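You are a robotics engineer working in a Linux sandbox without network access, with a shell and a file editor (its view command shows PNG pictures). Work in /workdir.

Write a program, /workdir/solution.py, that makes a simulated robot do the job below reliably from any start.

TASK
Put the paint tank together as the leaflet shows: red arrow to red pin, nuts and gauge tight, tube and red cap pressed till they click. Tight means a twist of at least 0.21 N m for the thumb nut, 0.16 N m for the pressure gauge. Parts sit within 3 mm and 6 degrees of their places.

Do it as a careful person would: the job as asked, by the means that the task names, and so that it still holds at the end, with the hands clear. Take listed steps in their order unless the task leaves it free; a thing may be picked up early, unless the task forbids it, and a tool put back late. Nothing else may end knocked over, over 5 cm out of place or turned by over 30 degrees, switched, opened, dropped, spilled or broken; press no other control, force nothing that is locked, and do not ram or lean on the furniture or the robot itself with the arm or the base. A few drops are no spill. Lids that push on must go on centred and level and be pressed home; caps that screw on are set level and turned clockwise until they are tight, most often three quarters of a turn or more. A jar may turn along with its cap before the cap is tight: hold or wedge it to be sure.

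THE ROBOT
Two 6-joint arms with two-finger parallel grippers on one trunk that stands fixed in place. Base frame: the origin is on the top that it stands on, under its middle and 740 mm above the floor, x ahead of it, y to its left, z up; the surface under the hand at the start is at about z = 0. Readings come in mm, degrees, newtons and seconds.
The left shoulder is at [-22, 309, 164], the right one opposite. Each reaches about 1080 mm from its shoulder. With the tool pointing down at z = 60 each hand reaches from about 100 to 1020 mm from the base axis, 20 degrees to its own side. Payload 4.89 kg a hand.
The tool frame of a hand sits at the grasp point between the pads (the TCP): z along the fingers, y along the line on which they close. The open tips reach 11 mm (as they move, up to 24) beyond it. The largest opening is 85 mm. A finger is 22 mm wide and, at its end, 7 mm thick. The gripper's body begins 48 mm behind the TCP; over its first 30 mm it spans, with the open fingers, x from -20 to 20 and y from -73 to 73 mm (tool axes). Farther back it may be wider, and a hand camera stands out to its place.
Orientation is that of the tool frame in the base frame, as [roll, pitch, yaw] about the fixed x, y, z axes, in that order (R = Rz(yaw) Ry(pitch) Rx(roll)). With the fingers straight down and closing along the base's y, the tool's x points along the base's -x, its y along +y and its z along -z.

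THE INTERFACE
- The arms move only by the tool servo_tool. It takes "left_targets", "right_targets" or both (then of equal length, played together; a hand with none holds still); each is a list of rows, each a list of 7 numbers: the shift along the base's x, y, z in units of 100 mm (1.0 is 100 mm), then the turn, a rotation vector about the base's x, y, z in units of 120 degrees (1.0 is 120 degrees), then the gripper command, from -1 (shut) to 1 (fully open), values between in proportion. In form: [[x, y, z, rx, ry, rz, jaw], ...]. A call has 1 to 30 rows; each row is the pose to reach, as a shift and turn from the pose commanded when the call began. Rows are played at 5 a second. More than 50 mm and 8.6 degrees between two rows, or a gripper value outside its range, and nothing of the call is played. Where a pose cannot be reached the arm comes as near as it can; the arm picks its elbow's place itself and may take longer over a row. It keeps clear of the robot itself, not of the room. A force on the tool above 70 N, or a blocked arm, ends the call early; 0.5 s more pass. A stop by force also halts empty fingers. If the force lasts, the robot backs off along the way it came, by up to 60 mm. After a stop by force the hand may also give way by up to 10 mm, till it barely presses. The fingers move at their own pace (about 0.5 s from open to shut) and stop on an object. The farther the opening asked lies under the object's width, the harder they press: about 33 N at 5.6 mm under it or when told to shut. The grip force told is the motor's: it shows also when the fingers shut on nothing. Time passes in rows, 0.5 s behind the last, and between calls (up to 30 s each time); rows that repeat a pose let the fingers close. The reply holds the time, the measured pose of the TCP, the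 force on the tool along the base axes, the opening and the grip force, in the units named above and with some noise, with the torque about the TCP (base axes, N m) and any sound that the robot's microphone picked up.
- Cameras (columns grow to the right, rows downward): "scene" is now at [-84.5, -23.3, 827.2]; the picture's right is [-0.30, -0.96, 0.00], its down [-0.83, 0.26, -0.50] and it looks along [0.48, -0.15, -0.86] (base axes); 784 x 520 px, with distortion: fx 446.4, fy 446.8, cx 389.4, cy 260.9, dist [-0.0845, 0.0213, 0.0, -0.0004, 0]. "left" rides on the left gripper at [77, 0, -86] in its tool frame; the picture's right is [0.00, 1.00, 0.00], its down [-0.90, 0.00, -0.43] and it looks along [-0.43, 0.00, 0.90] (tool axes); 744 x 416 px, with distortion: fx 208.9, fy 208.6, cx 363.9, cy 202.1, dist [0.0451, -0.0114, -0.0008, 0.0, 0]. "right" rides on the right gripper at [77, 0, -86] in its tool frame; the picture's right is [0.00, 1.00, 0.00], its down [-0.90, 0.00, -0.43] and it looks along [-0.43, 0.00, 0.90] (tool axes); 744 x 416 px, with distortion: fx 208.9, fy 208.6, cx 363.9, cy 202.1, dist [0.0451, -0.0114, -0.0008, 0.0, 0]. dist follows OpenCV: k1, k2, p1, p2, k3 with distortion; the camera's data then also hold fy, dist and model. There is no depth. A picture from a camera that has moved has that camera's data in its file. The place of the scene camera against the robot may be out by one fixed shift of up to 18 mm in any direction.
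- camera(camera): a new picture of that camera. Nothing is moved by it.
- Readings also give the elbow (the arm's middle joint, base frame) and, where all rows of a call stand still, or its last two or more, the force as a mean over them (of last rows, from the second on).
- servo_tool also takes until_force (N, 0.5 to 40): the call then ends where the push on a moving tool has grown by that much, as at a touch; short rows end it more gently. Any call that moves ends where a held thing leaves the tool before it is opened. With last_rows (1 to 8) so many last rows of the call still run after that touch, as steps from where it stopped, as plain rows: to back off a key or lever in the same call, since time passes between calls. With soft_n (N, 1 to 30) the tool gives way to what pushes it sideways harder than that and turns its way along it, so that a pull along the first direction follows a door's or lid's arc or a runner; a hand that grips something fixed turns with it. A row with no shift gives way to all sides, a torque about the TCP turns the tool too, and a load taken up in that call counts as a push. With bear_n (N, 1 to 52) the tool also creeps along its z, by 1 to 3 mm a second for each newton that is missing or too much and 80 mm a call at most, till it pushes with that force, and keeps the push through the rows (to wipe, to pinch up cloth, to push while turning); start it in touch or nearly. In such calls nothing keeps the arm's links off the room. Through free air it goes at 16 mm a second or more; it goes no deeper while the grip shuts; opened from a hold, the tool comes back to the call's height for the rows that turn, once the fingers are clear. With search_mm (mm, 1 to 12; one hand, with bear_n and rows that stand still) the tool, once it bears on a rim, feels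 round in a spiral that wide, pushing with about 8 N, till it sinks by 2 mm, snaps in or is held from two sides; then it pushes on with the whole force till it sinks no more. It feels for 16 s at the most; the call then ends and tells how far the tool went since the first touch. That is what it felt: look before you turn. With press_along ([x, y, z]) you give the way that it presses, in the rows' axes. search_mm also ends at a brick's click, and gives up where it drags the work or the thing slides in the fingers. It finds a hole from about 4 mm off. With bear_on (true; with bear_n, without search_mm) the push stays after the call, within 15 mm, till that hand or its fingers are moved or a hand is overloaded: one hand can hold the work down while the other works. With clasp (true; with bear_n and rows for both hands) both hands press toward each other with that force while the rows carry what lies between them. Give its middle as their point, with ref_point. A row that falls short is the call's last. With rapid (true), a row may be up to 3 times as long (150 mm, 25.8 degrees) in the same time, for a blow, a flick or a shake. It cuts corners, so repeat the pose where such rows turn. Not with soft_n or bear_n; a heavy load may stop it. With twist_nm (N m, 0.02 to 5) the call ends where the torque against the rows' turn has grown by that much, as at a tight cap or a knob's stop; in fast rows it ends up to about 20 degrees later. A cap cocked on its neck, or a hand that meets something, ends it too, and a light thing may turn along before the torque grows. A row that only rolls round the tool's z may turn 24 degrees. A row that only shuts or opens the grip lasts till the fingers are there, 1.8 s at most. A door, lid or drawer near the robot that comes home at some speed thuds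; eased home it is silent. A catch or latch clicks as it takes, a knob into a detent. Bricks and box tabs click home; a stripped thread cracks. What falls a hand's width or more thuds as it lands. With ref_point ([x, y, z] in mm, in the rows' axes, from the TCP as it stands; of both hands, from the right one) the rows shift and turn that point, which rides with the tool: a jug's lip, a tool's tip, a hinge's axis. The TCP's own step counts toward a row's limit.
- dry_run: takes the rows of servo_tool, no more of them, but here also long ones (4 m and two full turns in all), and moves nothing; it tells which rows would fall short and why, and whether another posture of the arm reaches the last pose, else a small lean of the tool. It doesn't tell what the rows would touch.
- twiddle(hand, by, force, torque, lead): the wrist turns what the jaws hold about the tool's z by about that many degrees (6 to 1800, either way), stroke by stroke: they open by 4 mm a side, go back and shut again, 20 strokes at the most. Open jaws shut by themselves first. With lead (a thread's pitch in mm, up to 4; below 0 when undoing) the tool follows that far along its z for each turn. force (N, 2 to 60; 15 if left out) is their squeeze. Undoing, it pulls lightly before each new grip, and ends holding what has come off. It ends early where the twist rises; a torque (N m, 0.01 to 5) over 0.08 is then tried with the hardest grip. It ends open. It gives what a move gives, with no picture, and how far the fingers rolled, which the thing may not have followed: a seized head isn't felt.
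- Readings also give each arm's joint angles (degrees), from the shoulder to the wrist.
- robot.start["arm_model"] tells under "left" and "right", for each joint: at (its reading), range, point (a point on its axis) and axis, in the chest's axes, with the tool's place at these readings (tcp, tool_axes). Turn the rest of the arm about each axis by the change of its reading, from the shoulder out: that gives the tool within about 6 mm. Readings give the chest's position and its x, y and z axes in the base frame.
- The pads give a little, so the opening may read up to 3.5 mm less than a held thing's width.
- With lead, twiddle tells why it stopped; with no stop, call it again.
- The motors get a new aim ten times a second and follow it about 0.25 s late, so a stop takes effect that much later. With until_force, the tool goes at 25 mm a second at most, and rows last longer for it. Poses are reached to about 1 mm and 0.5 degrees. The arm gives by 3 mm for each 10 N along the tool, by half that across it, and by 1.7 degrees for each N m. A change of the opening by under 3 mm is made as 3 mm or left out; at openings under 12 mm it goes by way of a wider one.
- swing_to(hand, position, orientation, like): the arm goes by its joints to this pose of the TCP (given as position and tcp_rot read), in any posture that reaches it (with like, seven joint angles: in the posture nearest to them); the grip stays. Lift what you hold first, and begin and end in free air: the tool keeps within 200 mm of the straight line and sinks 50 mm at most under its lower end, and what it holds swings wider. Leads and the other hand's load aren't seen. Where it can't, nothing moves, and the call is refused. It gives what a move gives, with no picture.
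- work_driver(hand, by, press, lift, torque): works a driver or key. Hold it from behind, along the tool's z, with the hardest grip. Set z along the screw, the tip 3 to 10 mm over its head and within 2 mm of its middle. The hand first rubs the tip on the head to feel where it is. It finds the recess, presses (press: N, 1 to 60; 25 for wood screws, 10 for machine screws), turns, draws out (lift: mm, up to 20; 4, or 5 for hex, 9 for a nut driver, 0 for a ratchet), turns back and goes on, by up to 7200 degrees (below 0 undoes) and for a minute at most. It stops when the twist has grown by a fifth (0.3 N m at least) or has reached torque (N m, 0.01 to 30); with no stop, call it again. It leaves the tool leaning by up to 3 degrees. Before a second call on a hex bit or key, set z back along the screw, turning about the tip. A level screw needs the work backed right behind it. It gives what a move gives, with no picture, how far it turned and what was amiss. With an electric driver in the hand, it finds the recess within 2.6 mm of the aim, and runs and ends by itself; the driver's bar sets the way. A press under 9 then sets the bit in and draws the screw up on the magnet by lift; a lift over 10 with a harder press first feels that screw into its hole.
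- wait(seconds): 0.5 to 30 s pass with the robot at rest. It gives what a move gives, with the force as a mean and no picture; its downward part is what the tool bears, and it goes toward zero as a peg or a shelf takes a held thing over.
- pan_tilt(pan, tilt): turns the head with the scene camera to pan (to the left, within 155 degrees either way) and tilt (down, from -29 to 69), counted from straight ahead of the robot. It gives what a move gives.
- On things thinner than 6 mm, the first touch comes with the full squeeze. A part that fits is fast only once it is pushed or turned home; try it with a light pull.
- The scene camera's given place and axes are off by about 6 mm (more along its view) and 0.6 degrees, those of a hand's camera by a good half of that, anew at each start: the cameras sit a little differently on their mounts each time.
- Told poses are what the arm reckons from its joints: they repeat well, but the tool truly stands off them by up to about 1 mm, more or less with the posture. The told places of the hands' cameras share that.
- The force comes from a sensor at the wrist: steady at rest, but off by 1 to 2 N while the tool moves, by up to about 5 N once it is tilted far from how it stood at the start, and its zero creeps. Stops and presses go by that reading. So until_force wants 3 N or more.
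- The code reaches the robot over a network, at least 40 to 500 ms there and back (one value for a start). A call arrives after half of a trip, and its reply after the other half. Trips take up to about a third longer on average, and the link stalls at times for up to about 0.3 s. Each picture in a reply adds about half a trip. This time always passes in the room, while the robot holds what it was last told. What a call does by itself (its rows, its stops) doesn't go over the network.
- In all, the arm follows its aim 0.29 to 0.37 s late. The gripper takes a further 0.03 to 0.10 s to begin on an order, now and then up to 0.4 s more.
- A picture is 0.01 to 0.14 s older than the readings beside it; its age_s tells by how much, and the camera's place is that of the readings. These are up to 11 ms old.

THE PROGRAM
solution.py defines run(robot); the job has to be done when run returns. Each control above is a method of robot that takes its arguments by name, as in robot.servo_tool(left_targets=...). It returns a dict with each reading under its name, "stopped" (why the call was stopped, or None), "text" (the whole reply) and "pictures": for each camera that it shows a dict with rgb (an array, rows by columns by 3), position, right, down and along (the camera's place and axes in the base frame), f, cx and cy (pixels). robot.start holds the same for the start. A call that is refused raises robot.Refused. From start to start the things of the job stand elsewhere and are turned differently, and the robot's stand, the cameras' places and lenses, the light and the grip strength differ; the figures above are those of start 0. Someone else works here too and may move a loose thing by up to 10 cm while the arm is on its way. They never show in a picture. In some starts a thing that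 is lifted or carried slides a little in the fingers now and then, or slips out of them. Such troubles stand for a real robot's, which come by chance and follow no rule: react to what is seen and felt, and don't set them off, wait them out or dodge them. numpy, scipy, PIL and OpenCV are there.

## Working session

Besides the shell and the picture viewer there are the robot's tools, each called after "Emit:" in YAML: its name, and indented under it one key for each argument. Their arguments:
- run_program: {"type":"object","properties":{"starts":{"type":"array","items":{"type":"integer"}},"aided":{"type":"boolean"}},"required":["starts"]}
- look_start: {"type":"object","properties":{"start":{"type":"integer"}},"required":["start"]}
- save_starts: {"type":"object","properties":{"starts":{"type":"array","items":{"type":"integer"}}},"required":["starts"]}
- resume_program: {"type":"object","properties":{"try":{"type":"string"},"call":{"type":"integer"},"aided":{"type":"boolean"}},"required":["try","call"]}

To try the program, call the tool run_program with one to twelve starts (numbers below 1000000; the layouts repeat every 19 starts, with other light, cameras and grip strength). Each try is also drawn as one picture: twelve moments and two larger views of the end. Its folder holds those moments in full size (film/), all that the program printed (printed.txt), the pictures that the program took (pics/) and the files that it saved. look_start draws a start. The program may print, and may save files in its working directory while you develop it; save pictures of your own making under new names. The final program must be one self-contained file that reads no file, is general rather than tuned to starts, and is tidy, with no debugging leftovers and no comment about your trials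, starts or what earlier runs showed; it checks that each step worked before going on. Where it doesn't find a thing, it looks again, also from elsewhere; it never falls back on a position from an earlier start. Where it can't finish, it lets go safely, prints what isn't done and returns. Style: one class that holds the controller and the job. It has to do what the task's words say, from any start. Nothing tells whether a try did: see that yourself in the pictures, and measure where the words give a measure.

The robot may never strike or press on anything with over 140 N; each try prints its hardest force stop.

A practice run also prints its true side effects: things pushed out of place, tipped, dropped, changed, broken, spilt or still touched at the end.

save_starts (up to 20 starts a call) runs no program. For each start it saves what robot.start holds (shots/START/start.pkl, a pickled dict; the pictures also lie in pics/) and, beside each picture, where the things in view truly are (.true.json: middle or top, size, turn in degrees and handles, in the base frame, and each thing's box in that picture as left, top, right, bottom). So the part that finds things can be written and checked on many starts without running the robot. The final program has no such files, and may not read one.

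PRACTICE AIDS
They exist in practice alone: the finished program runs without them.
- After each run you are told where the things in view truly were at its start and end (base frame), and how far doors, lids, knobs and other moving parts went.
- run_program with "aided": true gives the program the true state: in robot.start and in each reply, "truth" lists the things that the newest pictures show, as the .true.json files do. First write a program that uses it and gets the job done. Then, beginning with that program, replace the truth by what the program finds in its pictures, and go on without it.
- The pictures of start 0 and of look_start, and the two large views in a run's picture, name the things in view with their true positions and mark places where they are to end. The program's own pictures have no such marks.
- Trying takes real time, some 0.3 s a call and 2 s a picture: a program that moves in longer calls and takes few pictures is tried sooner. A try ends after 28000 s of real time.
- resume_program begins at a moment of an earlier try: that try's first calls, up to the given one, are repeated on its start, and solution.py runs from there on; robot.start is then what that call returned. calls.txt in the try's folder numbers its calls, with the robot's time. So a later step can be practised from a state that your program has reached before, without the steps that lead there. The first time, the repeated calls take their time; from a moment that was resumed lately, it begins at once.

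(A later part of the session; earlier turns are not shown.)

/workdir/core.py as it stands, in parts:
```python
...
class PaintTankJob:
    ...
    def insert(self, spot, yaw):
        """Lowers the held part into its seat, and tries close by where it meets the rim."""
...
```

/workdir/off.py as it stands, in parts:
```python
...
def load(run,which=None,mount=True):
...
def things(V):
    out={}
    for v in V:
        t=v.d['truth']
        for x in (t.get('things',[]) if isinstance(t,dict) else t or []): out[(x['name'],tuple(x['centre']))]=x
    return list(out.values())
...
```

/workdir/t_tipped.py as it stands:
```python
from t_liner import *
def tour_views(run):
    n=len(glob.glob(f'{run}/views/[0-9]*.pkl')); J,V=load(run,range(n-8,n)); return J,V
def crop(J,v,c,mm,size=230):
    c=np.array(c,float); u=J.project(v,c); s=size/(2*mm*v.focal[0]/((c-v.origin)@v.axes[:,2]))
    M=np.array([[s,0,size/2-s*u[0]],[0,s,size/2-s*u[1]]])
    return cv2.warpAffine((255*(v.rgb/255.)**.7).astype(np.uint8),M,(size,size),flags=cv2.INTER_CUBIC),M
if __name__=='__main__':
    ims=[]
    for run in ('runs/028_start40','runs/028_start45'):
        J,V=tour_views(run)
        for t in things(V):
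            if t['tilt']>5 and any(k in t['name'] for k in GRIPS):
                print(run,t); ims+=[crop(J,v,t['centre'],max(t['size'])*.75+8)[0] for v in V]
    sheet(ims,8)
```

Emit:
run_program:
  starts: [39,41,42,43]
  aided: true

```text
start 39: the program ran to its end; ended at 555 s after 352 calls; force stops 0; side effects: none; picture: runs/029_start39/film.png
truly, at the start (base frame, mm): tank liner middle [458.0, -338.0, 51.0], turned -90.0 degrees; rubber gasket middle [313.0, -331.0, 4.0], turned -92.0 degrees; tank cover middle [373.0, 95.0, 20.0], turned -89.0 degrees; thumb nut middle [460.0, -67.0, 8.0], turned 84.0 degrees; thumb nut middle [199.0, -110.0, 8.0], turned 168.0 degrees; thumb nut middle [156.0, 178.0, 8.0], turned -59.0 degrees; thumb nut middle [474.0, -175.0, 8.0], turned 81.0 degrees; pressure gauge middle [433.0, -488.0, 49.0], turned -103.0 degrees; pickup tube middle [501.0, -503.0, 77.0], turned -103.0 degrees; regulator cap middle [121.0, -272.0, 10.0], turned 147.0 degrees; paint tank middle [328.0, -145.0, 71.0], turned -90.0 degrees; fitting block middle [467.0, -495.0, 20.0], turned -103.0 degrees; leaflet middle [637.0, -216.0, 133.0], turned -88.0 degrees
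truly, at the end (base frame, mm): tank liner middle [328.0, -145.0, 63.0], turned 1.0 degrees; rubber gasket middle [327.0, -145.0, 116.0], turned -121.0 degrees; tank cover middle [327.0, -145.0, 140.0], turned -89.0 degrees; thumb nut middle [272.0, -201.0, 141.0], turned 128.0 degrees; thumb nut middle [383.0, -89.0, 141.0], turned -162.0 degrees; thumb nut middle [384.0, -201.0, 141.0], turned -141.0 degrees; thumb nut middle [271.0, -89.0, 141.0], turned 2.0 degrees; pressure gauge middle [328.0, -192.0, 161.0], turned -142.0 degrees; pickup tube middle [327.0, -145.0, 97.0], turned -85.0 degrees; regulator cap middle [326.0, -98.0, 158.0], turned 130.0 degrees; mangled spike middle [438.0, 460.0, 46.0], turned -90.0 degrees; mangled spike middle [258.0, 460.0, 46.0], turned -90.0 degrees; short shutter middle [348.0, 600.0, 67.0], turned -90.0 degrees; paint tank middle [328.0, -145.0, 71.0], turned -90.0 degrees; leaflet middle [637.0, -216.0, 133.0], turned -88.0 degrees
setback: the nut has left the fingers

start 41: the program ran to its end; ended at 565 s after 363 calls; force stops 0; side effects: none; picture: runs/029_start41/film.png
truly, at the start (base frame, mm): tank liner middle [460.0, -328.0, 51.0], turned -91.0 degrees; rubber gasket middle [275.0, -350.0, 4.0], turned 105.0 degrees; tank cover middle [433.0, 75.0, 20.0], turned -90.0 degrees; thumb nut middle [291.0, 131.0, 8.0], turned -130.0 degrees; thumb nut middle [181.0, -64.0, 8.0], turned 135.0 degrees; thumb nut middle [474.0, -103.0, 8.0], turned 87.0 degrees; thumb nut middle [197.0, 23.0, 8.0], turned -8.0 degrees; pressure gauge middle [493.0, -443.0, 49.0], turned -117.0 degrees; pickup tube middle [555.0, -474.0, 77.0], turned -117.0 degrees; regulator cap middle [147.0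, -118.0, 10.0], turned -9.0 degrees; leaflet middle [644.0, -171.0, 133.0], turned -88.0 degrees; paint tank middle [328.0, -145.0, 71.0], turned -90.0 degrees; fitting block middle [524.0, -459.0, 20.0], turned -117.0 degrees; red scrap tray middle [378.0, 285.0, 14.0], turned -90.0 degrees
truly, at the end (base frame, mm): tank liner middle [330.0, -145.0, 63.0], turned -14.0 degrees; rubber gasket middle [329.0, -145.0, 116.0], turned 117.0 degrees; tank cover middle [328.0, -144.0, 140.0], turned -89.0 degrees; thumb nut middle [273.0, -201.0, 141.0], turned -172.0 degrees; thumb nut middle [384.0, -88.0, 141.0], turned 150.0 degrees; thumb nut middle [272.0, -89.0, 141.0], turned -38.0 degrees; thumb nut middle [384.0, -201.0, 141.0], turned -52.0 degrees; pressure gauge middle [329.0, -191.0, 161.0], turned -160.0 degrees; pickup tube middle [328.0, -144.0, 97.0], turned -102.0 degrees; regulator cap middle [328.0, -97.0, 158.0], turned -13.0 degrees; mangled spike middle [438.0, 460.0, 46.0], turned -90.0 degrees; mangled spike middle [258.0, 460.0, 46.0], turned -90.0 degrees; short shutter middle [348.0, 600.0, 67.0], turned -90.0 degrees; paint tank middle [328.0, -145.0, 71.0], turned -90.0 degrees
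setback: the hand doesn't get to the gasket

start 42: the program ran to its end; ended at 513 s after 314 calls; force stops 0; side effects: none; picture: runs/029_start42/film.png
truly, at the start (base frame, mm): tank liner middle [433.0, -350.0, 51.0], turned -67.0 degrees; rubber gasket middle [233.0, -414.0, 4.0], turned -111.0 degrees; tank cover middle [409.0, 109.0, 20.0], turned -89.0 degrees; thumb nut middle [471.0, -94.0, 8.0], turned 103.0 degrees; thumb nut middle [499.0, -180.0, 8.0], turned -101.0 degrees; thumb nut middle [121.0, -38.0, 8.0], turned 123.0 degrees; thumb nut middle [229.0, 143.0, 8.0], turned -159.0 degrees; pressure gauge middle [396.0, -476.0, 49.0], turned -87.0 degrees; pickup tube middle [466.0, -472.0, 77.0], turned -87.0 degrees; regulator cap middle [428.0, -538.0, 10.0], turned -105.0 degrees; fitting block middle [431.0, -474.0, 20.0], turned -87.0 degrees; leaflet middle [638.0, -162.0, 133.0], turned -88.0 degrees; paint tank middle [328.0, -145.0, 71.0], turned -90.0 degrees
truly, at the end (base frame, mm): tank liner middle [329.0, -144.0, 63.0], turned 23.0 degrees; rubber gasket middle [328.0, -144.0, 116.0], turned -36.0 degrees; tank cover middle [329.0, -144.0, 140.0], turned -90.0 degrees; thumb nut middle [272.0, -89.0, 141.0], turned -31.0 degrees; thumb nut middle [384.0, -88.0, 141.0], turned -114.0 degrees; thumb nut middle [385.0, -200.0, 141.0], turned 24.0 degrees; thumb nut middle [273.0, -201.0, 141.0], turned 157.0 degrees; pressure gauge middle [329.0, -191.0, 161.0], turned -157.0 degrees; pickup tube middle [329.0, -144.0, 97.0], turned -72.0 degrees; regulator cap middle [328.0, -97.0, 158.0], turned 43.0 degrees; mangled spike middle [438.0, 460.0, 46.0], turned -90.0 degrees; mangled spike middle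 [258.0, 460.0, 46.0], turned -90.0 degrees; short shutter middle [348.0, 600.0, 67.0], turned -90.0 degrees; paint tank middle [328.0, -144.0, 71.0], turned -90.0 degrees

start 43: the program ran to its end; ended at 566 s after 323 calls; force stops 0; side effects: none; picture: runs/029_start43/film.png
truly, at the start (base frame, mm): tank liner middle [444.0, -519.0, 51.0], turned -103.0 degrees; rubber gasket middle [103.0, -569.0, 4.0], turned -169.0 degrees; tank cover middle [424.0, -117.0, 20.0], turned -98.0 degrees; thumb nut middle [148.0, -133.0, 8.0], turned 166.0 degrees; thumb nut middle [230.0, 60.0, 8.0], turned -87.0 degrees; thumb nut middle [280.0, -130.0, 8.0], turned -26.0 degrees; thumb nut middle [469.0, -306.0, 8.0], turned -168.0 degrees; pressure gauge middle [354.0, -637.0, 49.0], turned -96.0 degrees; pickup tube middle [424.0, -645.0, 77.0], turned -96.0 degrees; regulator cap middle [606.0, -640.0, 10.0], turned 177.0 degrees; leaflet middle [642.0, -345.0, 133.0], turned -90.0 degrees; fitting block middle [389.0, -641.0, 20.0], turned -96.0 degrees; paint tank middle [328.0, -345.0, 71.0], turned -90.0 degrees; red scrap tray middle [378.0, 85.0, 14.0], turned -90.0 degrees; mangled spike middle [438.0, 260.0, 46.0], turned -90.0 degrees; mangled spike middle [258.0, 260.0, 46.0], turned -90.0 degrees
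truly, at the end (base frame, mm): tank liner middle [326.0, -343.0, 63.0], turned -80.0 degrees; rubber gasket middle [326.0, -344.0, 116.0], turned 142.0 degrees; tank cover middle [326.0, -345.0, 140.0], turned -91.0 degrees; thumb nut middle [381.0, -402.0, 141.0], turned 96.0 degrees; thumb nut middle [383.0, -290.0, 141.0], turned -145.0 degrees; thumb nut middle [270.0, -399.0, 141.0], turned -92.0 degrees; thumb nut middle [272.0, -288.0, 141.0], turned -36.0 degrees; pressure gauge middle [324.0, -392.0, 161.0], turned 150.0 degrees; pickup tube middle [325.0, -345.0, 97.0], turned -65.0 degrees; regulator cap middle [327.0, -298.0, 158.0], turned -175.0 degrees; short shutter middle [348.0, 400.0, 67.0], turned -90.0 degrees; paint tank middle [327.0, -345.0, 71.0], turned -91.0 degrees; mangled spike middle [438.0, 260.0, 46.0], turned -90.0 degrees; leaflet middle [642.0, 400.0, 133.0], turned -90.0 degrees; mangled spike middle [258.0, 260.0, 46.0], turned -90.0 degrees; leaflet middle [642.0, -345.0, 133.0], turned -90.0 degrees
```

```bash
cd /workdir; python brief.py 029_start39 029_start41 029_start42 029_start43
```

```text
== 029_start39

liner c28 lean-0 w4.3 foot32. z12. off [0. 0.1]
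gasket c55 lean0 w11.9 foot118.1 z111.8 off [-0.2 -0.5]
cover c81 lean-1 w24.1 R(-0.0 -0.4 -5.4 -1.1 0.3). foot120.5 z119.7 off [-0.1 -0.1]
nut c108 lean-15 w27.4. felt True [-2.9 -8. 7.7 -0.4] z 133.4 foot133.4 z132.6 off [0.1 0.6]
nut c134 lean-0 w28.1 <heard: thud c145> !!(the nut has left the fingers)
nut c174 lean10 w27.7. felt True [-3.8 -8.3 2.6 -3.1] z 133.5 foot133.5 z134. off [0.2 0.2]
nut c201 lean15 w27.7. felt True [-0. -3.4 4.4 0.4] z 134.7 foot134.7 z133. off [ 0.1 -0.4]
nut c228 lean10 w27.7. felt True [ 0.7 -7.7 7.9 1.2] z 133.4 foot133.4 z134.2 off [-0. 0.7]
  tighten
  tighten
  tighten
  tighten
gauge c255 lean-30 w41.8. felt True [-0.4 -5.1 4.1 0.2] z 142.5 foot142.5 z141.1 off [0.2 0.1]
tube c281 lean35 w18.0 foot32.3 z25. off [-0. 0.1]. <heard: snap c316>
cap c317 lean-35 w27.7. felt True [-2.2 -6. 4.5 0.2] z 149.2 foot149.2 z147.8 off [-0. 0.1]. <heard: snap c349> BACK
== 029_start41

liner c28 lean0 w4.0 foot31.6 z11.2 off [ 0.6 -0.4] CENTRE z11.6 off [1.8 0.4]
gasket c65.. !!("the hand doesnt get to the gasket")
gasket c101 lean0 w10.1 foot119.4 z111.7 off [ 0.6 -0.6]
cover c127 lean-1 w23.9. foot120.7 z119.4 off [-0.2 -0.2]
nut c154 lean-10 w27.3. felt True [-0.5 -3.6 3.8 -0. ] z 135.2 foot135.2 z129.9 off [ 0.8 -0. ]
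nut c181 lean0 w27.9. felt True [-0.6 -7.5 4.4 0. ] z 133.5 foot133.5 z130.2 off [ 1.8 -0.2]
nut c207 lean-0 w27.5. felt True [-0.2 -4.2 3.7 0.3] z 134.5 foot134.5 z132. off [ 0.1 -1.1]
nut c234 lean-0 w27.3. felt True [ 1. -3.3 3. -1.3] z 136.7 foot136.7 z132.9 off [0.5 0.2]
  tighten
  tighten
  tighten
  tighten
gauge c261 lean-15 w42.0. felt True [-0.4 -3.4 4.3 0. ] z 142.5 foot142.5 z141.4 off [0.4 0.3]
tube c287 lean25 w18.1. foot31.5 z24.7 off [-0. 0.1]. <heard: snap c325>
cap c326 lean-10 w27.5. felt True [-0. -5. 2.8 0.4] z 149.6 foot149.6 z147.9 off [-0. 0.]. <heard: snap c360> BACK
== 029_start42

liner c28 R(-1.3 -0.2 0.9) lean-0 w4.0 foot31.7 z12.4 off [ 0.4 -0.1]
gasket c55 R(1.4 -0.2 0.9) lean-10 w11.5 foot119.2 z112.5 off [0.1 0. ]
cover c81 lean-1 w24.1. foot120.8 z120. off [0. 0.]
nut c108 lean-10 w26.6. felt True [-0.3 -6.9 0.7 -0.8] z 136.1 foot136.1 z131.1 off [ 0. -0.2]
nut c134 lean-0 w26.6. felt True [ 0.1 -7.5 1.4 -2.3] z 133.6 foot133.6 z133.1 off [ 0.1 -0.1]
nut c160 lean-0 w27.7. felt True [-0.3 -3.8 4. 0.7] z 134.2 foot134.2 z132.5 off [-0. -1.5]
nut c187 lean0 w27.4. felt True [-4.9 -7.3 2.4 -1.4] z 133.6 foot133.6 z132.2 off [0. 0.2]
  tighten
  tighten
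  tighten
  tighten
gauge c214 lean-20 w42.1. felt True [-0.7 -4.1 3.3 -0.1] z 142.2 foot142.2 z141.5 off [0.1 0.2]
tube c240 R(0.2 -1.5 0.0) lean25 w17.6. foot53.3 z24.9 off [ 0. -0.1]. <heard: snap c276>
cap c277 lean30 w27.7. felt True [-0.1 -3.6 3.4 -0.1] z 150.5 foot150.5 z146.7 off [-0.1 0.7]. <heard: snap c311> BACK
== 029_start43

liner c28 lean0 w3.6 foot30.5 z12. off [-1.3 1.4] CENTRE z12.1 off [-1. 1.5]
gasket c65 R(2.5 3.1 1.1) R(-0.7 -2.0 -11.1 -9.1 -1.6) lean-57 w10.9 R(-5.9 -1.2 -0.7 -0.7 1.1) foot117.7 z112.6 off [-0.3 0.5]
cover c91 lean0 w24.1. foot120.8 z119.4 off [-0.1 -0.2]
nut c117 lean0 w28.0. felt True [-0.7 -6.7 5.1 -2.2] z 133.6 foot133.6 z130.9 off [1.2 0.1]
nut c144 lean-0 w26.9. felt True [-0.3 -3.2 4.8 0.6] z 134.9 foot134.9 z133.2 off [ 1.4 -0.2]
nut c171 lean0 w27.7. felt True [ 0.7 -5.9 4.9 1.1] z 134.9 foot134.9 z133.9 off [ 0.1 -0.4]
nut c198 lean-0 w26.9. felt True [-2.2 -7.8 6. -2.1] z 133.7 foot133.7 z134.6 off [0.1 0.6]
  tighten
  tighten
  tighten
  tighten
gauge c224 lean-30 w41.7. felt True [ 1.3 -1.8 5.5 2.2] z 143.8 foot143.8 z142.2 off [-0.2 -0.2]
tube c251 lean-15 w17.6 foot32. z24.6 off [0. 0.4]. <heard: snap c286>
cap c287 lean5 w27.7. felt True [-0.3 -5.3 3.7 0.5] z 149.9 foot149.9 z147.5 off [-0. -0.2]. <heard: snap c320> BACK
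```

```bash
cd /workdir && cat lg.sh; grep -n "" runs/029_start41/log.txt | sed -n 12,50p | cut -c1-260; echo; grep -n "" runs/029_start43/log.txt | sed -n 12,45p | cut -c1-260
```

```text
#!/bin/bash
# lg.sh run [from] [to]: compact log
grep -v "'tour'" runs/$1/log.txt | grep -v -E "\['(hardest press|stops so far)[^']*'\]" | sed -E "s/'(hardest press|stops so far)[^']*', //; s/np.float64//g; s/\.0([],)])/\1/g; s/stopped in row [0-9]* \(right hand\): //; s/servo_tool //; s/'install', //; s/, \(' tank'/ (T/; s/  */ /g; s/'//g" | grep -v -e "^release" -e "pick\] " | sed -n "${2:-1},${3:-999}p" | cut -c1-${4:-150}
12:take_stock [] call 28 t 45
13:   [('tank', 328, -145), ('liner', 460, -328), ('cover', 433, 76), ('gasket', 275, -350), ('tube', 555, -474), ('gauge', 492, -442), ('nut', 291, 131), ('nut', 473, -103), ('nut', 181, -64), ('nut', 197, 23), ('cap', 146, -117), ('block', 523, -458)]
14:pick ['liner', (0, 0)] call 28 t 45
15:      view 11 call 32 ['install', 'pick'] [('liner', [460.0, -328.0], 0.0, -91.0, 0), (' tank', [328.0, -145.0], 0.0, -90.0, 0)]
16:   locate liner True [ 460.5 -327.7    0. ] 0.0
17:      view 12 call 37 ['install', 'pick'] [('liner', [460.0, -329.0], 0.0, -91.0, 0), (' tank', [328.0, -145.0], 0.0, -90.0, 0)]
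18:   regard [ 460.5 -327.8   -0. ] -> [ 0.3  0.1 -0.2  0.   0.   0. ]
19:      view 13 call 40 ['install', 'pick'] [('liner', [460.0, -329.0], 47.0, -91.0, 0), (' tank', [328.0, -145.0], 0.0, -90.0, 0)]
20:   regard [ 460.6 -327.5   47. ] -> [-0.1 -0.1  0.1  0.   0.  -0. ]
21:   hold lean 0 w 4.0 [-12.9 -18.1 133.9 118.2  87.7  47.4]
22:      view 14 call 43 ['bring', 'sight_tank'] [('liner', [402.0, -279.0], 146.0, -17.0, 0), (' tank', [328.0, -145.0], 0.0, -90.0, 0)]
23:   regard [ 401.8 -277.4  145.8] -> [ 0.4 -0.4  0.1  0.   0.1  0.2]
24:   locate tank True [ 328.2 -144.5    0. ] -180.1
25:insert [(0, 0)] call 44 t 79
26:      view 15 call 46 ['install', 'insert'] [('liner', [328.0, -145.0], 166.0, -17.0, 0), (' tank', [328.0, -145.0], 0.0, -90.0, 0)]
27:   regard [ 328.  -143.9  166.5] -> [ 0.1  0.3 -0.1  0.   0.2 -0. ]
28:   foot [ 327.3 -143.8   31.6  -76.1   -0.2    0.3] [-0.2 -0.5 -0.6]
29:inspect ['liner', 85.0] call 52 t 100
30:      view 16 call 55 ['settle', 'inspect'] [('liner', [328.0, -147.0], 12.0, -18.0, 0), (' tank', [328.0, -145.0], 0.0, -90.0, 0)]
31:   locate tank True [ 327.9 -144.3    0. ] 179.5
32:   inspect [ 328.5 -144.7   11.2  179.5    0.7   -0.2] off [ 0.6 -0.4]
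33:centre_liner [] call 55 t 102
34:inspect ['liner', 85.0] call 62 t 120
35:      view 17 call 65 ['settle', 'inspect'] [('liner', [330.0, -145.0], 12.0, -15.0, 0), (' tank', [328.0, -145.0], 0.0, -90.0, 0)]
36:   locate tank True [ 327.9 -144.4    0. ] 179.5
37:   inspect [ 329.7 -144.1   11.6  179.5    0.1   -0.1] off [1.8 0.4]
38:pick ['gasket', (0, 0)] call 65 t 125
39:      view 18 call 69 ['install', 'pick'] [('asket', [275.0, -350.0], 0.0, 105.0, 0), (' tank', [328.0, -145.0], 0.0, -90.0, 0)]
40:   locate gasket True [ 275.3 -350.     0. ] 0.0
41:      call 71 servo_tool 133.7 [330.2, -383.8, 31.6] F [-0.9, 0.3, 2.2] w 30.4 ['stopped in row 8 (right hand): TOUCH']
42:      call 72 servo_tool 134.9 [330.3, -383.5, 31.6] F [0.4, -0.5, 0.2] w 30.4 ['stopped in row 2 (right hand): TOUCH']
43:   !! pick Setback("the hand doesn't get to the gasket")
44:recover [0.0] call 72 t 135
45:      view 19 call 78 ['tour', 'look_from'] [('asket', [326.0, -334.0], 0.0, 105.0, 0), (' tank', [328.0, -145.0], 0.0, -90.0, 0)]
46:      view 20 call 81 ['tour', 'look_from'] [('asket', [326.0, -334.0], 0.0, 105.0, 0), (' tank', [328.0, -145.0], 0.0, -90.0, 0)]
47:      view 21 call 84 ['tour', 'look_from'] [('asket', [326.0, -334.0], 0.0, 105.0, 0), (' tank', [328.0, -145.0], 0.0, -90.0, 0)]
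48:      view 22 call 87 ['tour', 'look_from'] [('asket', [326.0, -334.0], 0.0, 105.0, 0), (' tank', [328.0, -145.0], 0.0, -90.0, 0)]
49:      view 23 call 90 ['tour', 'look_from'] [('asket', [326.0, -334.0], 0.0, 105.0, 0), (' tank', [328.0, -145.0], 0.0, -90.0, 0)]
50:      view 24 call 95 ['tour', 'look_from'] [('asket', [326.0, -334.0], 0.0, 105.0, 0), (' tank', [328.0, -145.0], 0.0, -90.0, 0)]

12:take_stock [] call 28 t 48
13:   [('tank', 328, -344), ('liner', 444, -518), ('cover', 423, -116), ('gasket', 103, -568), ('tube', 424, -644), ('gauge', 354, -636), ('nut', 469, -305), ('nut', 280, -129), ('nut', 230, 62), ('nut', 147, -132), ('cap', 605, -639), ('block', 389, -640)]
14:pick ['liner', (0, 0)] call 28 t 48
15:      view 11 call 32 ['install', 'pick'] [('liner', [444.0, -519.0], 0.0, -103.0, 0), (' tank', [328.0, -345.0], 0.0, -90.0, 0)]
16:   locate liner True [ 444.  -518.5    0. ] 0.0
17:      view 12 call 37 ['install', 'pick'] [('liner', [444.0, -517.0], 0.0, -104.0, 0), (' tank', [328.0, -345.0], 0.0, -90.0, 0)]
18:   regard [ 444.  -518.5   -0. ] -> [-0.8  1.1 -0.7  0.  -0.5  0.4]
19:      view 13 call 40 ['install', 'pick'] [('liner', [443.0, -517.0], 48.0, -104.0, 0), (' tank', [328.0, -345.0], 0.0, -90.0, 0)]
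20:   regard [ 442.3 -516.9   48.2] -> [ 0.9  0.5 -0.2  0.   0.3 -0.4]
21:   hold lean 0 w 3.6 [-24.4  -7.9 125.5 117.7  92.8  -0.2]
22:      view 14 call 43 ['bring', 'sight_tank'] [('liner', [371.0, -578.0], 165.0, -79.0, 0), (' tank', [328.0, -345.0], 0.0, -90.0, 0)]
23:   regard [ 370.9 -578.7  164.9] -> [ 0.2  0.4 -1.   0.   0.1 -0.2]
24:   locate tank True [ 327.4 -343.6    0. ] -180.2
25:insert [(0, 0)] call 44 t 84
26:      view 15 call 46 ['install', 'insert'] [('liner', [327.0, -344.0], 167.0, -79.0, 1), (' tank', [328.0, -345.0], 0.0, -90.0, 0)]
27:   regard [ 326.8 -343.5  166.3] -> [ 0.6 -0.6  0.   0.  -0.  -0.2]
28:   foot [ 327.9 -345.6   30.5   91.3   -0.    -0.1] [-0.1  0.3 -0.2]
29:inspect ['liner', 85.0] call 52 t 107
30:      view 16 call 55 ['settle', 'inspect'] [('liner', [327.0, -343.0], 12.0, -79.0, 0), (' tank', [328.0, -345.0], 0.0, -90.0, 0)]
31:   locate tank True [ 327.9 -343.7    0. ] 180.3
32:   inspect [ 326.6 -342.3   12.   180.3    0.     0.2] off [-1.3  1.4]
33:centre_liner [] call 55 t 109
34:inspect ['liner', 85.0] call 62 t 128
35:      view 17 call 65 ['settle', 'inspect'] [('liner', [327.0, -343.0], 12.0, -79.0, 0), (' tank', [328.0, -345.0], 0.0, -90.0, 0)]
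36:   locate tank True [ 327.9 -343.7    0. ] 180.2
37:   inspect [ 326.9 -342.2   12.1  180.2    0.1    0. ] off [-1.   1.5]
38:pick ['gasket', (0, 0)] call 65 t 134
39:      view 18 call 69 ['install', 'pick'] [('asket', [103.0, -569.0], 0.0, -169.0, 0), (' tank', [328.0, -345.0], 0.0, -90.0, 0)]
40:   locate gasket True [ 101.8 -568.7    0. ] 0.0
41:      view 19 call 74 ['install', 'pick'] [('asket', [104.0, -566.0], 0.0, -171.0, 0), (' tank', [328.0, -345.0], 0.0, -90.0, 0)]
42:   regard [ 101.8 -568.7    0. ] -> [ 2.5  3.1  1.1  0.  -0.  -0.2]
43:      view 20 call 77 ['install', 'pick'] [('asket', [104.0, -567.0], 25.0, -170.0, 9), (' tank', [328.0, -345.0], 0.0, -90.0, 0)]
44:   regard [ 104.5 -565.6   47.8] -> [ -0.7  -2.  -11.1   0.   -9.1  -1.6]
45:   hold lean -57 w 10.9 [-47.7   0.5 154.3 129.6 146.5 -60.5]
```

```bash
cd /workdir && python t_tipped.py | cut -c1-420; cat t_liner.py | head -20; python - <<'E'
import sys
sys.path.insert(0,'/workdir')
from off import *
J,V=load('runs/029_start39',range(28,45))
seen=set()
for v in V:
    for t in things([v]):
        if 'nut' in t['name'] and (tuple(t['centre']),) not in seen:
            seen.add((tuple(t['centre']),)); print(v.n,t['centre'],t['tilt'],t['foot_top_z'])
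E
```

```text
runs/028_start40 {'name': 'thumb nut', 'centre': [363.0, -125.0, 14.0], 'size': [28.0, 27.0, 16.0], 'yaw': -160.0, 'tilt': 82, 'foot_top_z': [-6.0, 34.0]}
runs/028_start40 {'name': 'regulator cap', 'centre': [253.0, 65.0, 10.0], 'size': [28.0, 28.0, 20.0], 'yaw': -128.0, 'tilt': 180, 'foot_top_z': [0.0, 20.0]}
runs/028_start45 {'name': 'tank liner', 'centre': [388.0, -319.0, 60.0], 'size': [107.0, 107.0, 102.0], 'yaw': -144.0, 'tilt': 13, 'foot_top_z': [-6.0, 127.0]}
runs/028_start45 {'name': 'pressure gauge', 'centre': [421.0, -400.0, 15.0], 'size': [42.0, 42.0, 37.0], 'yaw': -148.0, 'tilt': 49, 'foot_top_z': [-17.0, 47.0]}
runs/028_start45 {'name': 'pickup tube', 'centre': [70.0, 141.0, 7.0], 'size': [18.0, 18.0, 146.0], 'yaw': -156.0, 'tilt': 88, 'foot_top_z': [-9.0, 23.0]}
from off import *
import sys
np.set_printoptions(precision=1,suppress=True,linewidth=200)
def T(d,name):
    t=d['truth']; t=t.get('things',[]) if isinstance(t,dict) else t or []
    return [x for x in t if name in x['name']]
def cases():
    out=[]
    for run in sorted(glob.glob('runs/02[2-9]_*')+glob.glob('runs/03*')):
        L=open(run+'/log.txt').read().split('\n') if glob.glob(run+'/log.txt') else []
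        for i,l in enumerate(L):
            if l.startswith("inspect ['liner'"):
                v=[x for x in L[i:i+5] if ' view ' in x]
                if v: out.append((run,int(v[0].split()[1])))
    return out
if __name__=='__main__':
    ims=[]
    for run,n in cases():
        J,V=load(run,[n]); v=V[0]; d=v.d
        if not T(d,'liner'): continue
28 [460.0, -67.0, 8.0] 0 [0.0, 16.0]
28 [199.0, -110.0, 8.0] 0 [0.0, 16.0]
28 [156.0, 178.0, 8.0] 0 [0.0, 16.0]
28 [474.0, -175.0, 8.0] 0 [0.0, 16.0]
30 [460.0, -66.0, 8.0] 0 [0.0, 16.0]
31 [411.0, -115.0, 263.0] 0 [255.0, 271.0]
32 [272.0, -201.0, 141.0] 0 [133.0, 149.0]
34 [474.0, -174.0, 8.0] 0 [0.0, 16.0]
35 [458.0, -158.0, 8.0] 0 [0.0, 16.0]
44 [199.0, -108.0, 8.0] 0 [0.0, 16.0]
```

View /workdir/pics/a.png

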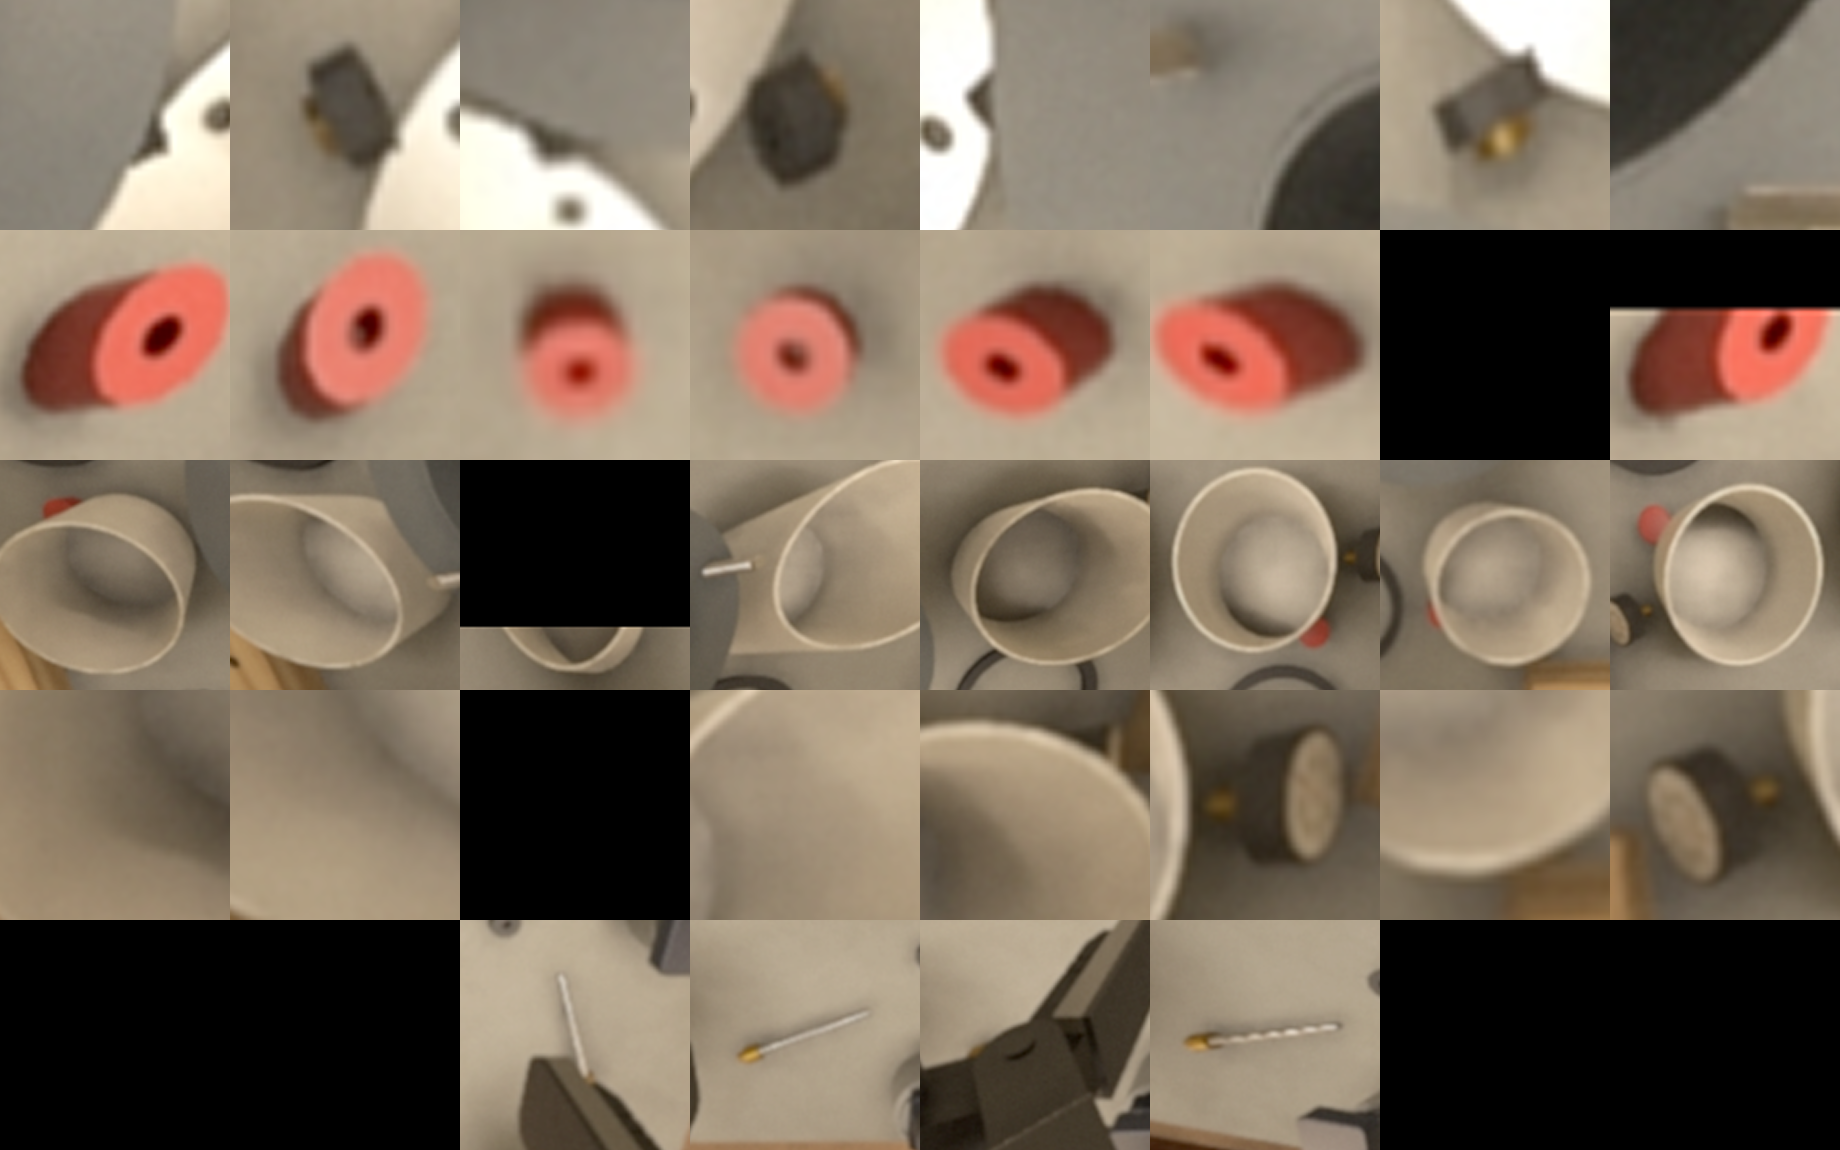

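```bash
cd /workdir && cp -r src src_ctx7 && cat ed.py && cat fake.py | head -70 && cat smoke.py
```

```text
def sub(f,*pairs):
    f='/workdir/src/'+f; s=open(f).read()
    for a,b in pairs:
        assert a in s,(f,a)
        s=s.replace(a,b)
    open(f,'w').write(s)
def cut(f,a,b,new):
    f='/workdir/src/'+f; s=open(f).read(); i=s.index(a); j=s.index(b,i) if b else len(s); open(f,'w').write(s[:i]+new+s[j:])
"""kinematic stand-in: runs the job's planning on true layouts, no vision"""
from off import *
import time,sys
names={'tank':'paint tank','liner':'liner','gasket':'gasket','cover':'cover','nut':'nut','gauge':'gauge','tube':'tube','cap':'cap','block':'block'}
class Fake(PaintTankJob):
    def put(s,p,R):
        q=s.solve(p[None],R[None])[0]; h=s.hand
        if np.isnan(q).any(): s.notes.append('IK'); q=s.posture()
        s.reply[h+'_position']=p; s.reply[h+'_tcp_rot']=Rotation.from_matrix(R).as_euler('xyz',degrees=True); s.reply[h+'_joint angles']=np.insert(q,2,0)
    def play(s,shifts,turns,**o):
        p,R=s.pose(); s.rows+=len(shifts)+4
        for a,b in zip(shifts,turns): s.put(p+a,Rotation.from_rotvec(b,degrees=True).as_matrix()@R)
        s.reply[s.hand+'_grip_width']=GRIPS[s.held.kind].width if s.held else s.opening
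        return True
    def grips(s,item): return True
    def call(s,c,**k): s.reply['text']='rose to the torque'; s.snapped=True
    def look(s,c=None): s.snapped=True; p,R=s.pose(); return NS(origin=p+R@(77,0,-86),light=None)
    def locate(s,item,v,span): return True
    def measure(s,item,v,g,sl): return np.array(g[0],float) if item is s.held else np.r_[g[0][:2],SEATS[item.kind].home,g[0][3:]]
    def take_stock(s,v): pass
    def sample(s,im,px): return np.zeros(px.shape[:-1])
    def project(s,v,p): return p[...,:2]
    def search(s,*a): return []
def world(n,moved=None):
    J=Fake(NS(start=pickle.load(open(f'shots/{n}/start.pkl','rb')),Refused=Exception)); T=truth(n); J.notes=[]; J.rows=0
    if n==13: T.append(dict(name='cap',centre=[111,-614,10],foot_top_z=[0,20],yaw=0))
    J.things=[Thing(k,(*t['centre'][:2],t['foot_top_z'][0]),t['yaw']-90) for k in names for t in T if names[k] in t['name'] and 'scrap' not in t['name']]
    J.tank=J.things[0]; J.wall=J.tank.place[1]-411; J.block=J.things[-1]; J.place_block()
    l=[t for t in T if t['name']=='leaflet' and t['centre'][1]<150][0]; J.leaflet=Thing('leaflet',np.r_[l['centre'][:2],0]-polar(96.5,l['yaw']+90),l['yaw']+90)
    J.hand='left'; J.put(J.base['left']*(1,1,0)+(330,0,450),tool_axes(0)); J.hand='right'
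    return J
def one(n,J=None):
    J=J or world(n); t0=time.time(); line='%2d'%n
    v=J.tour(); line+=' views %d'%len(v)
    ch=J.choose_hold; last={}
    pk=J.pick
    def pick(item,spot,*a):
        last['p']=item.place.copy(); last['m']=ch(item,spot)[0]; return pk(item,spot,*a)
    J.pick=pick
    while J.steps:
        k,spot,fin=J.steps[0]
        try:
            J.do_step(k,spot,fin)
            if (k,fin)!=("nut","tighten"): line+=' %s %.0f/%+.0f'%(k[:3],last['m'],np.degrees(np.arcsin(-J.hold[1][2,0])))+('!%s'%last['p'][:2].astype(int) if last['m']<2 else '')
        except Setback as e:
            import traceback
            line+=' <<%s %s m%.0f %s: %s>>'%(k,last['p'][:2].astype(int),last['m'],[f.name for f in traceback.extract_tb(e.__traceback__)][2:-2],e)
            it=J.held or next((t for t in J.loose(k) if apart(t.place,last['p'])<1),None)
            if it:
                if J.held: J.things.append(it); J.held=None
                it.spot,it.pose=spot,np.r_[J.on_tank(spot,SEATS[k].home),J.tank.yaw,0,0]
            J.put(J.tank.place+(45,0,330),tool_axes(0))
        J.steps.pop(0)
    try: J.park()
    except Setback as e: line+=' park!'
    return line+' %s rows %d cpu %.0f'%(set(J.notes) or '',J.rows,time.time()-t0)
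if __name__=='__main__':
    from multiprocessing import Pool
    with Pool(2) as p:
        for l in p.imap(one,[int(a) for a in sys.argv[1:]] or range(19)): print(l,flush=True)
# offline smoke test of the dev build: runs until the first robot call
import runpy,pickle,os,tempfile
from types import SimpleNamespace as NS
class Stop(BaseException): pass
def no(**k): raise Stop
d=pickle.load(open('/workdir/shots/0/start.pkl','rb')); os.chdir(tempfile.mkdtemp())
try: runpy.run_path('/workdir/solution.py')['run'](NS(start=d,Refused=KeyError,servo_tool=no,wait=no,pan_tilt=no,camera=no))
except Stop: print('smoke ok')
```

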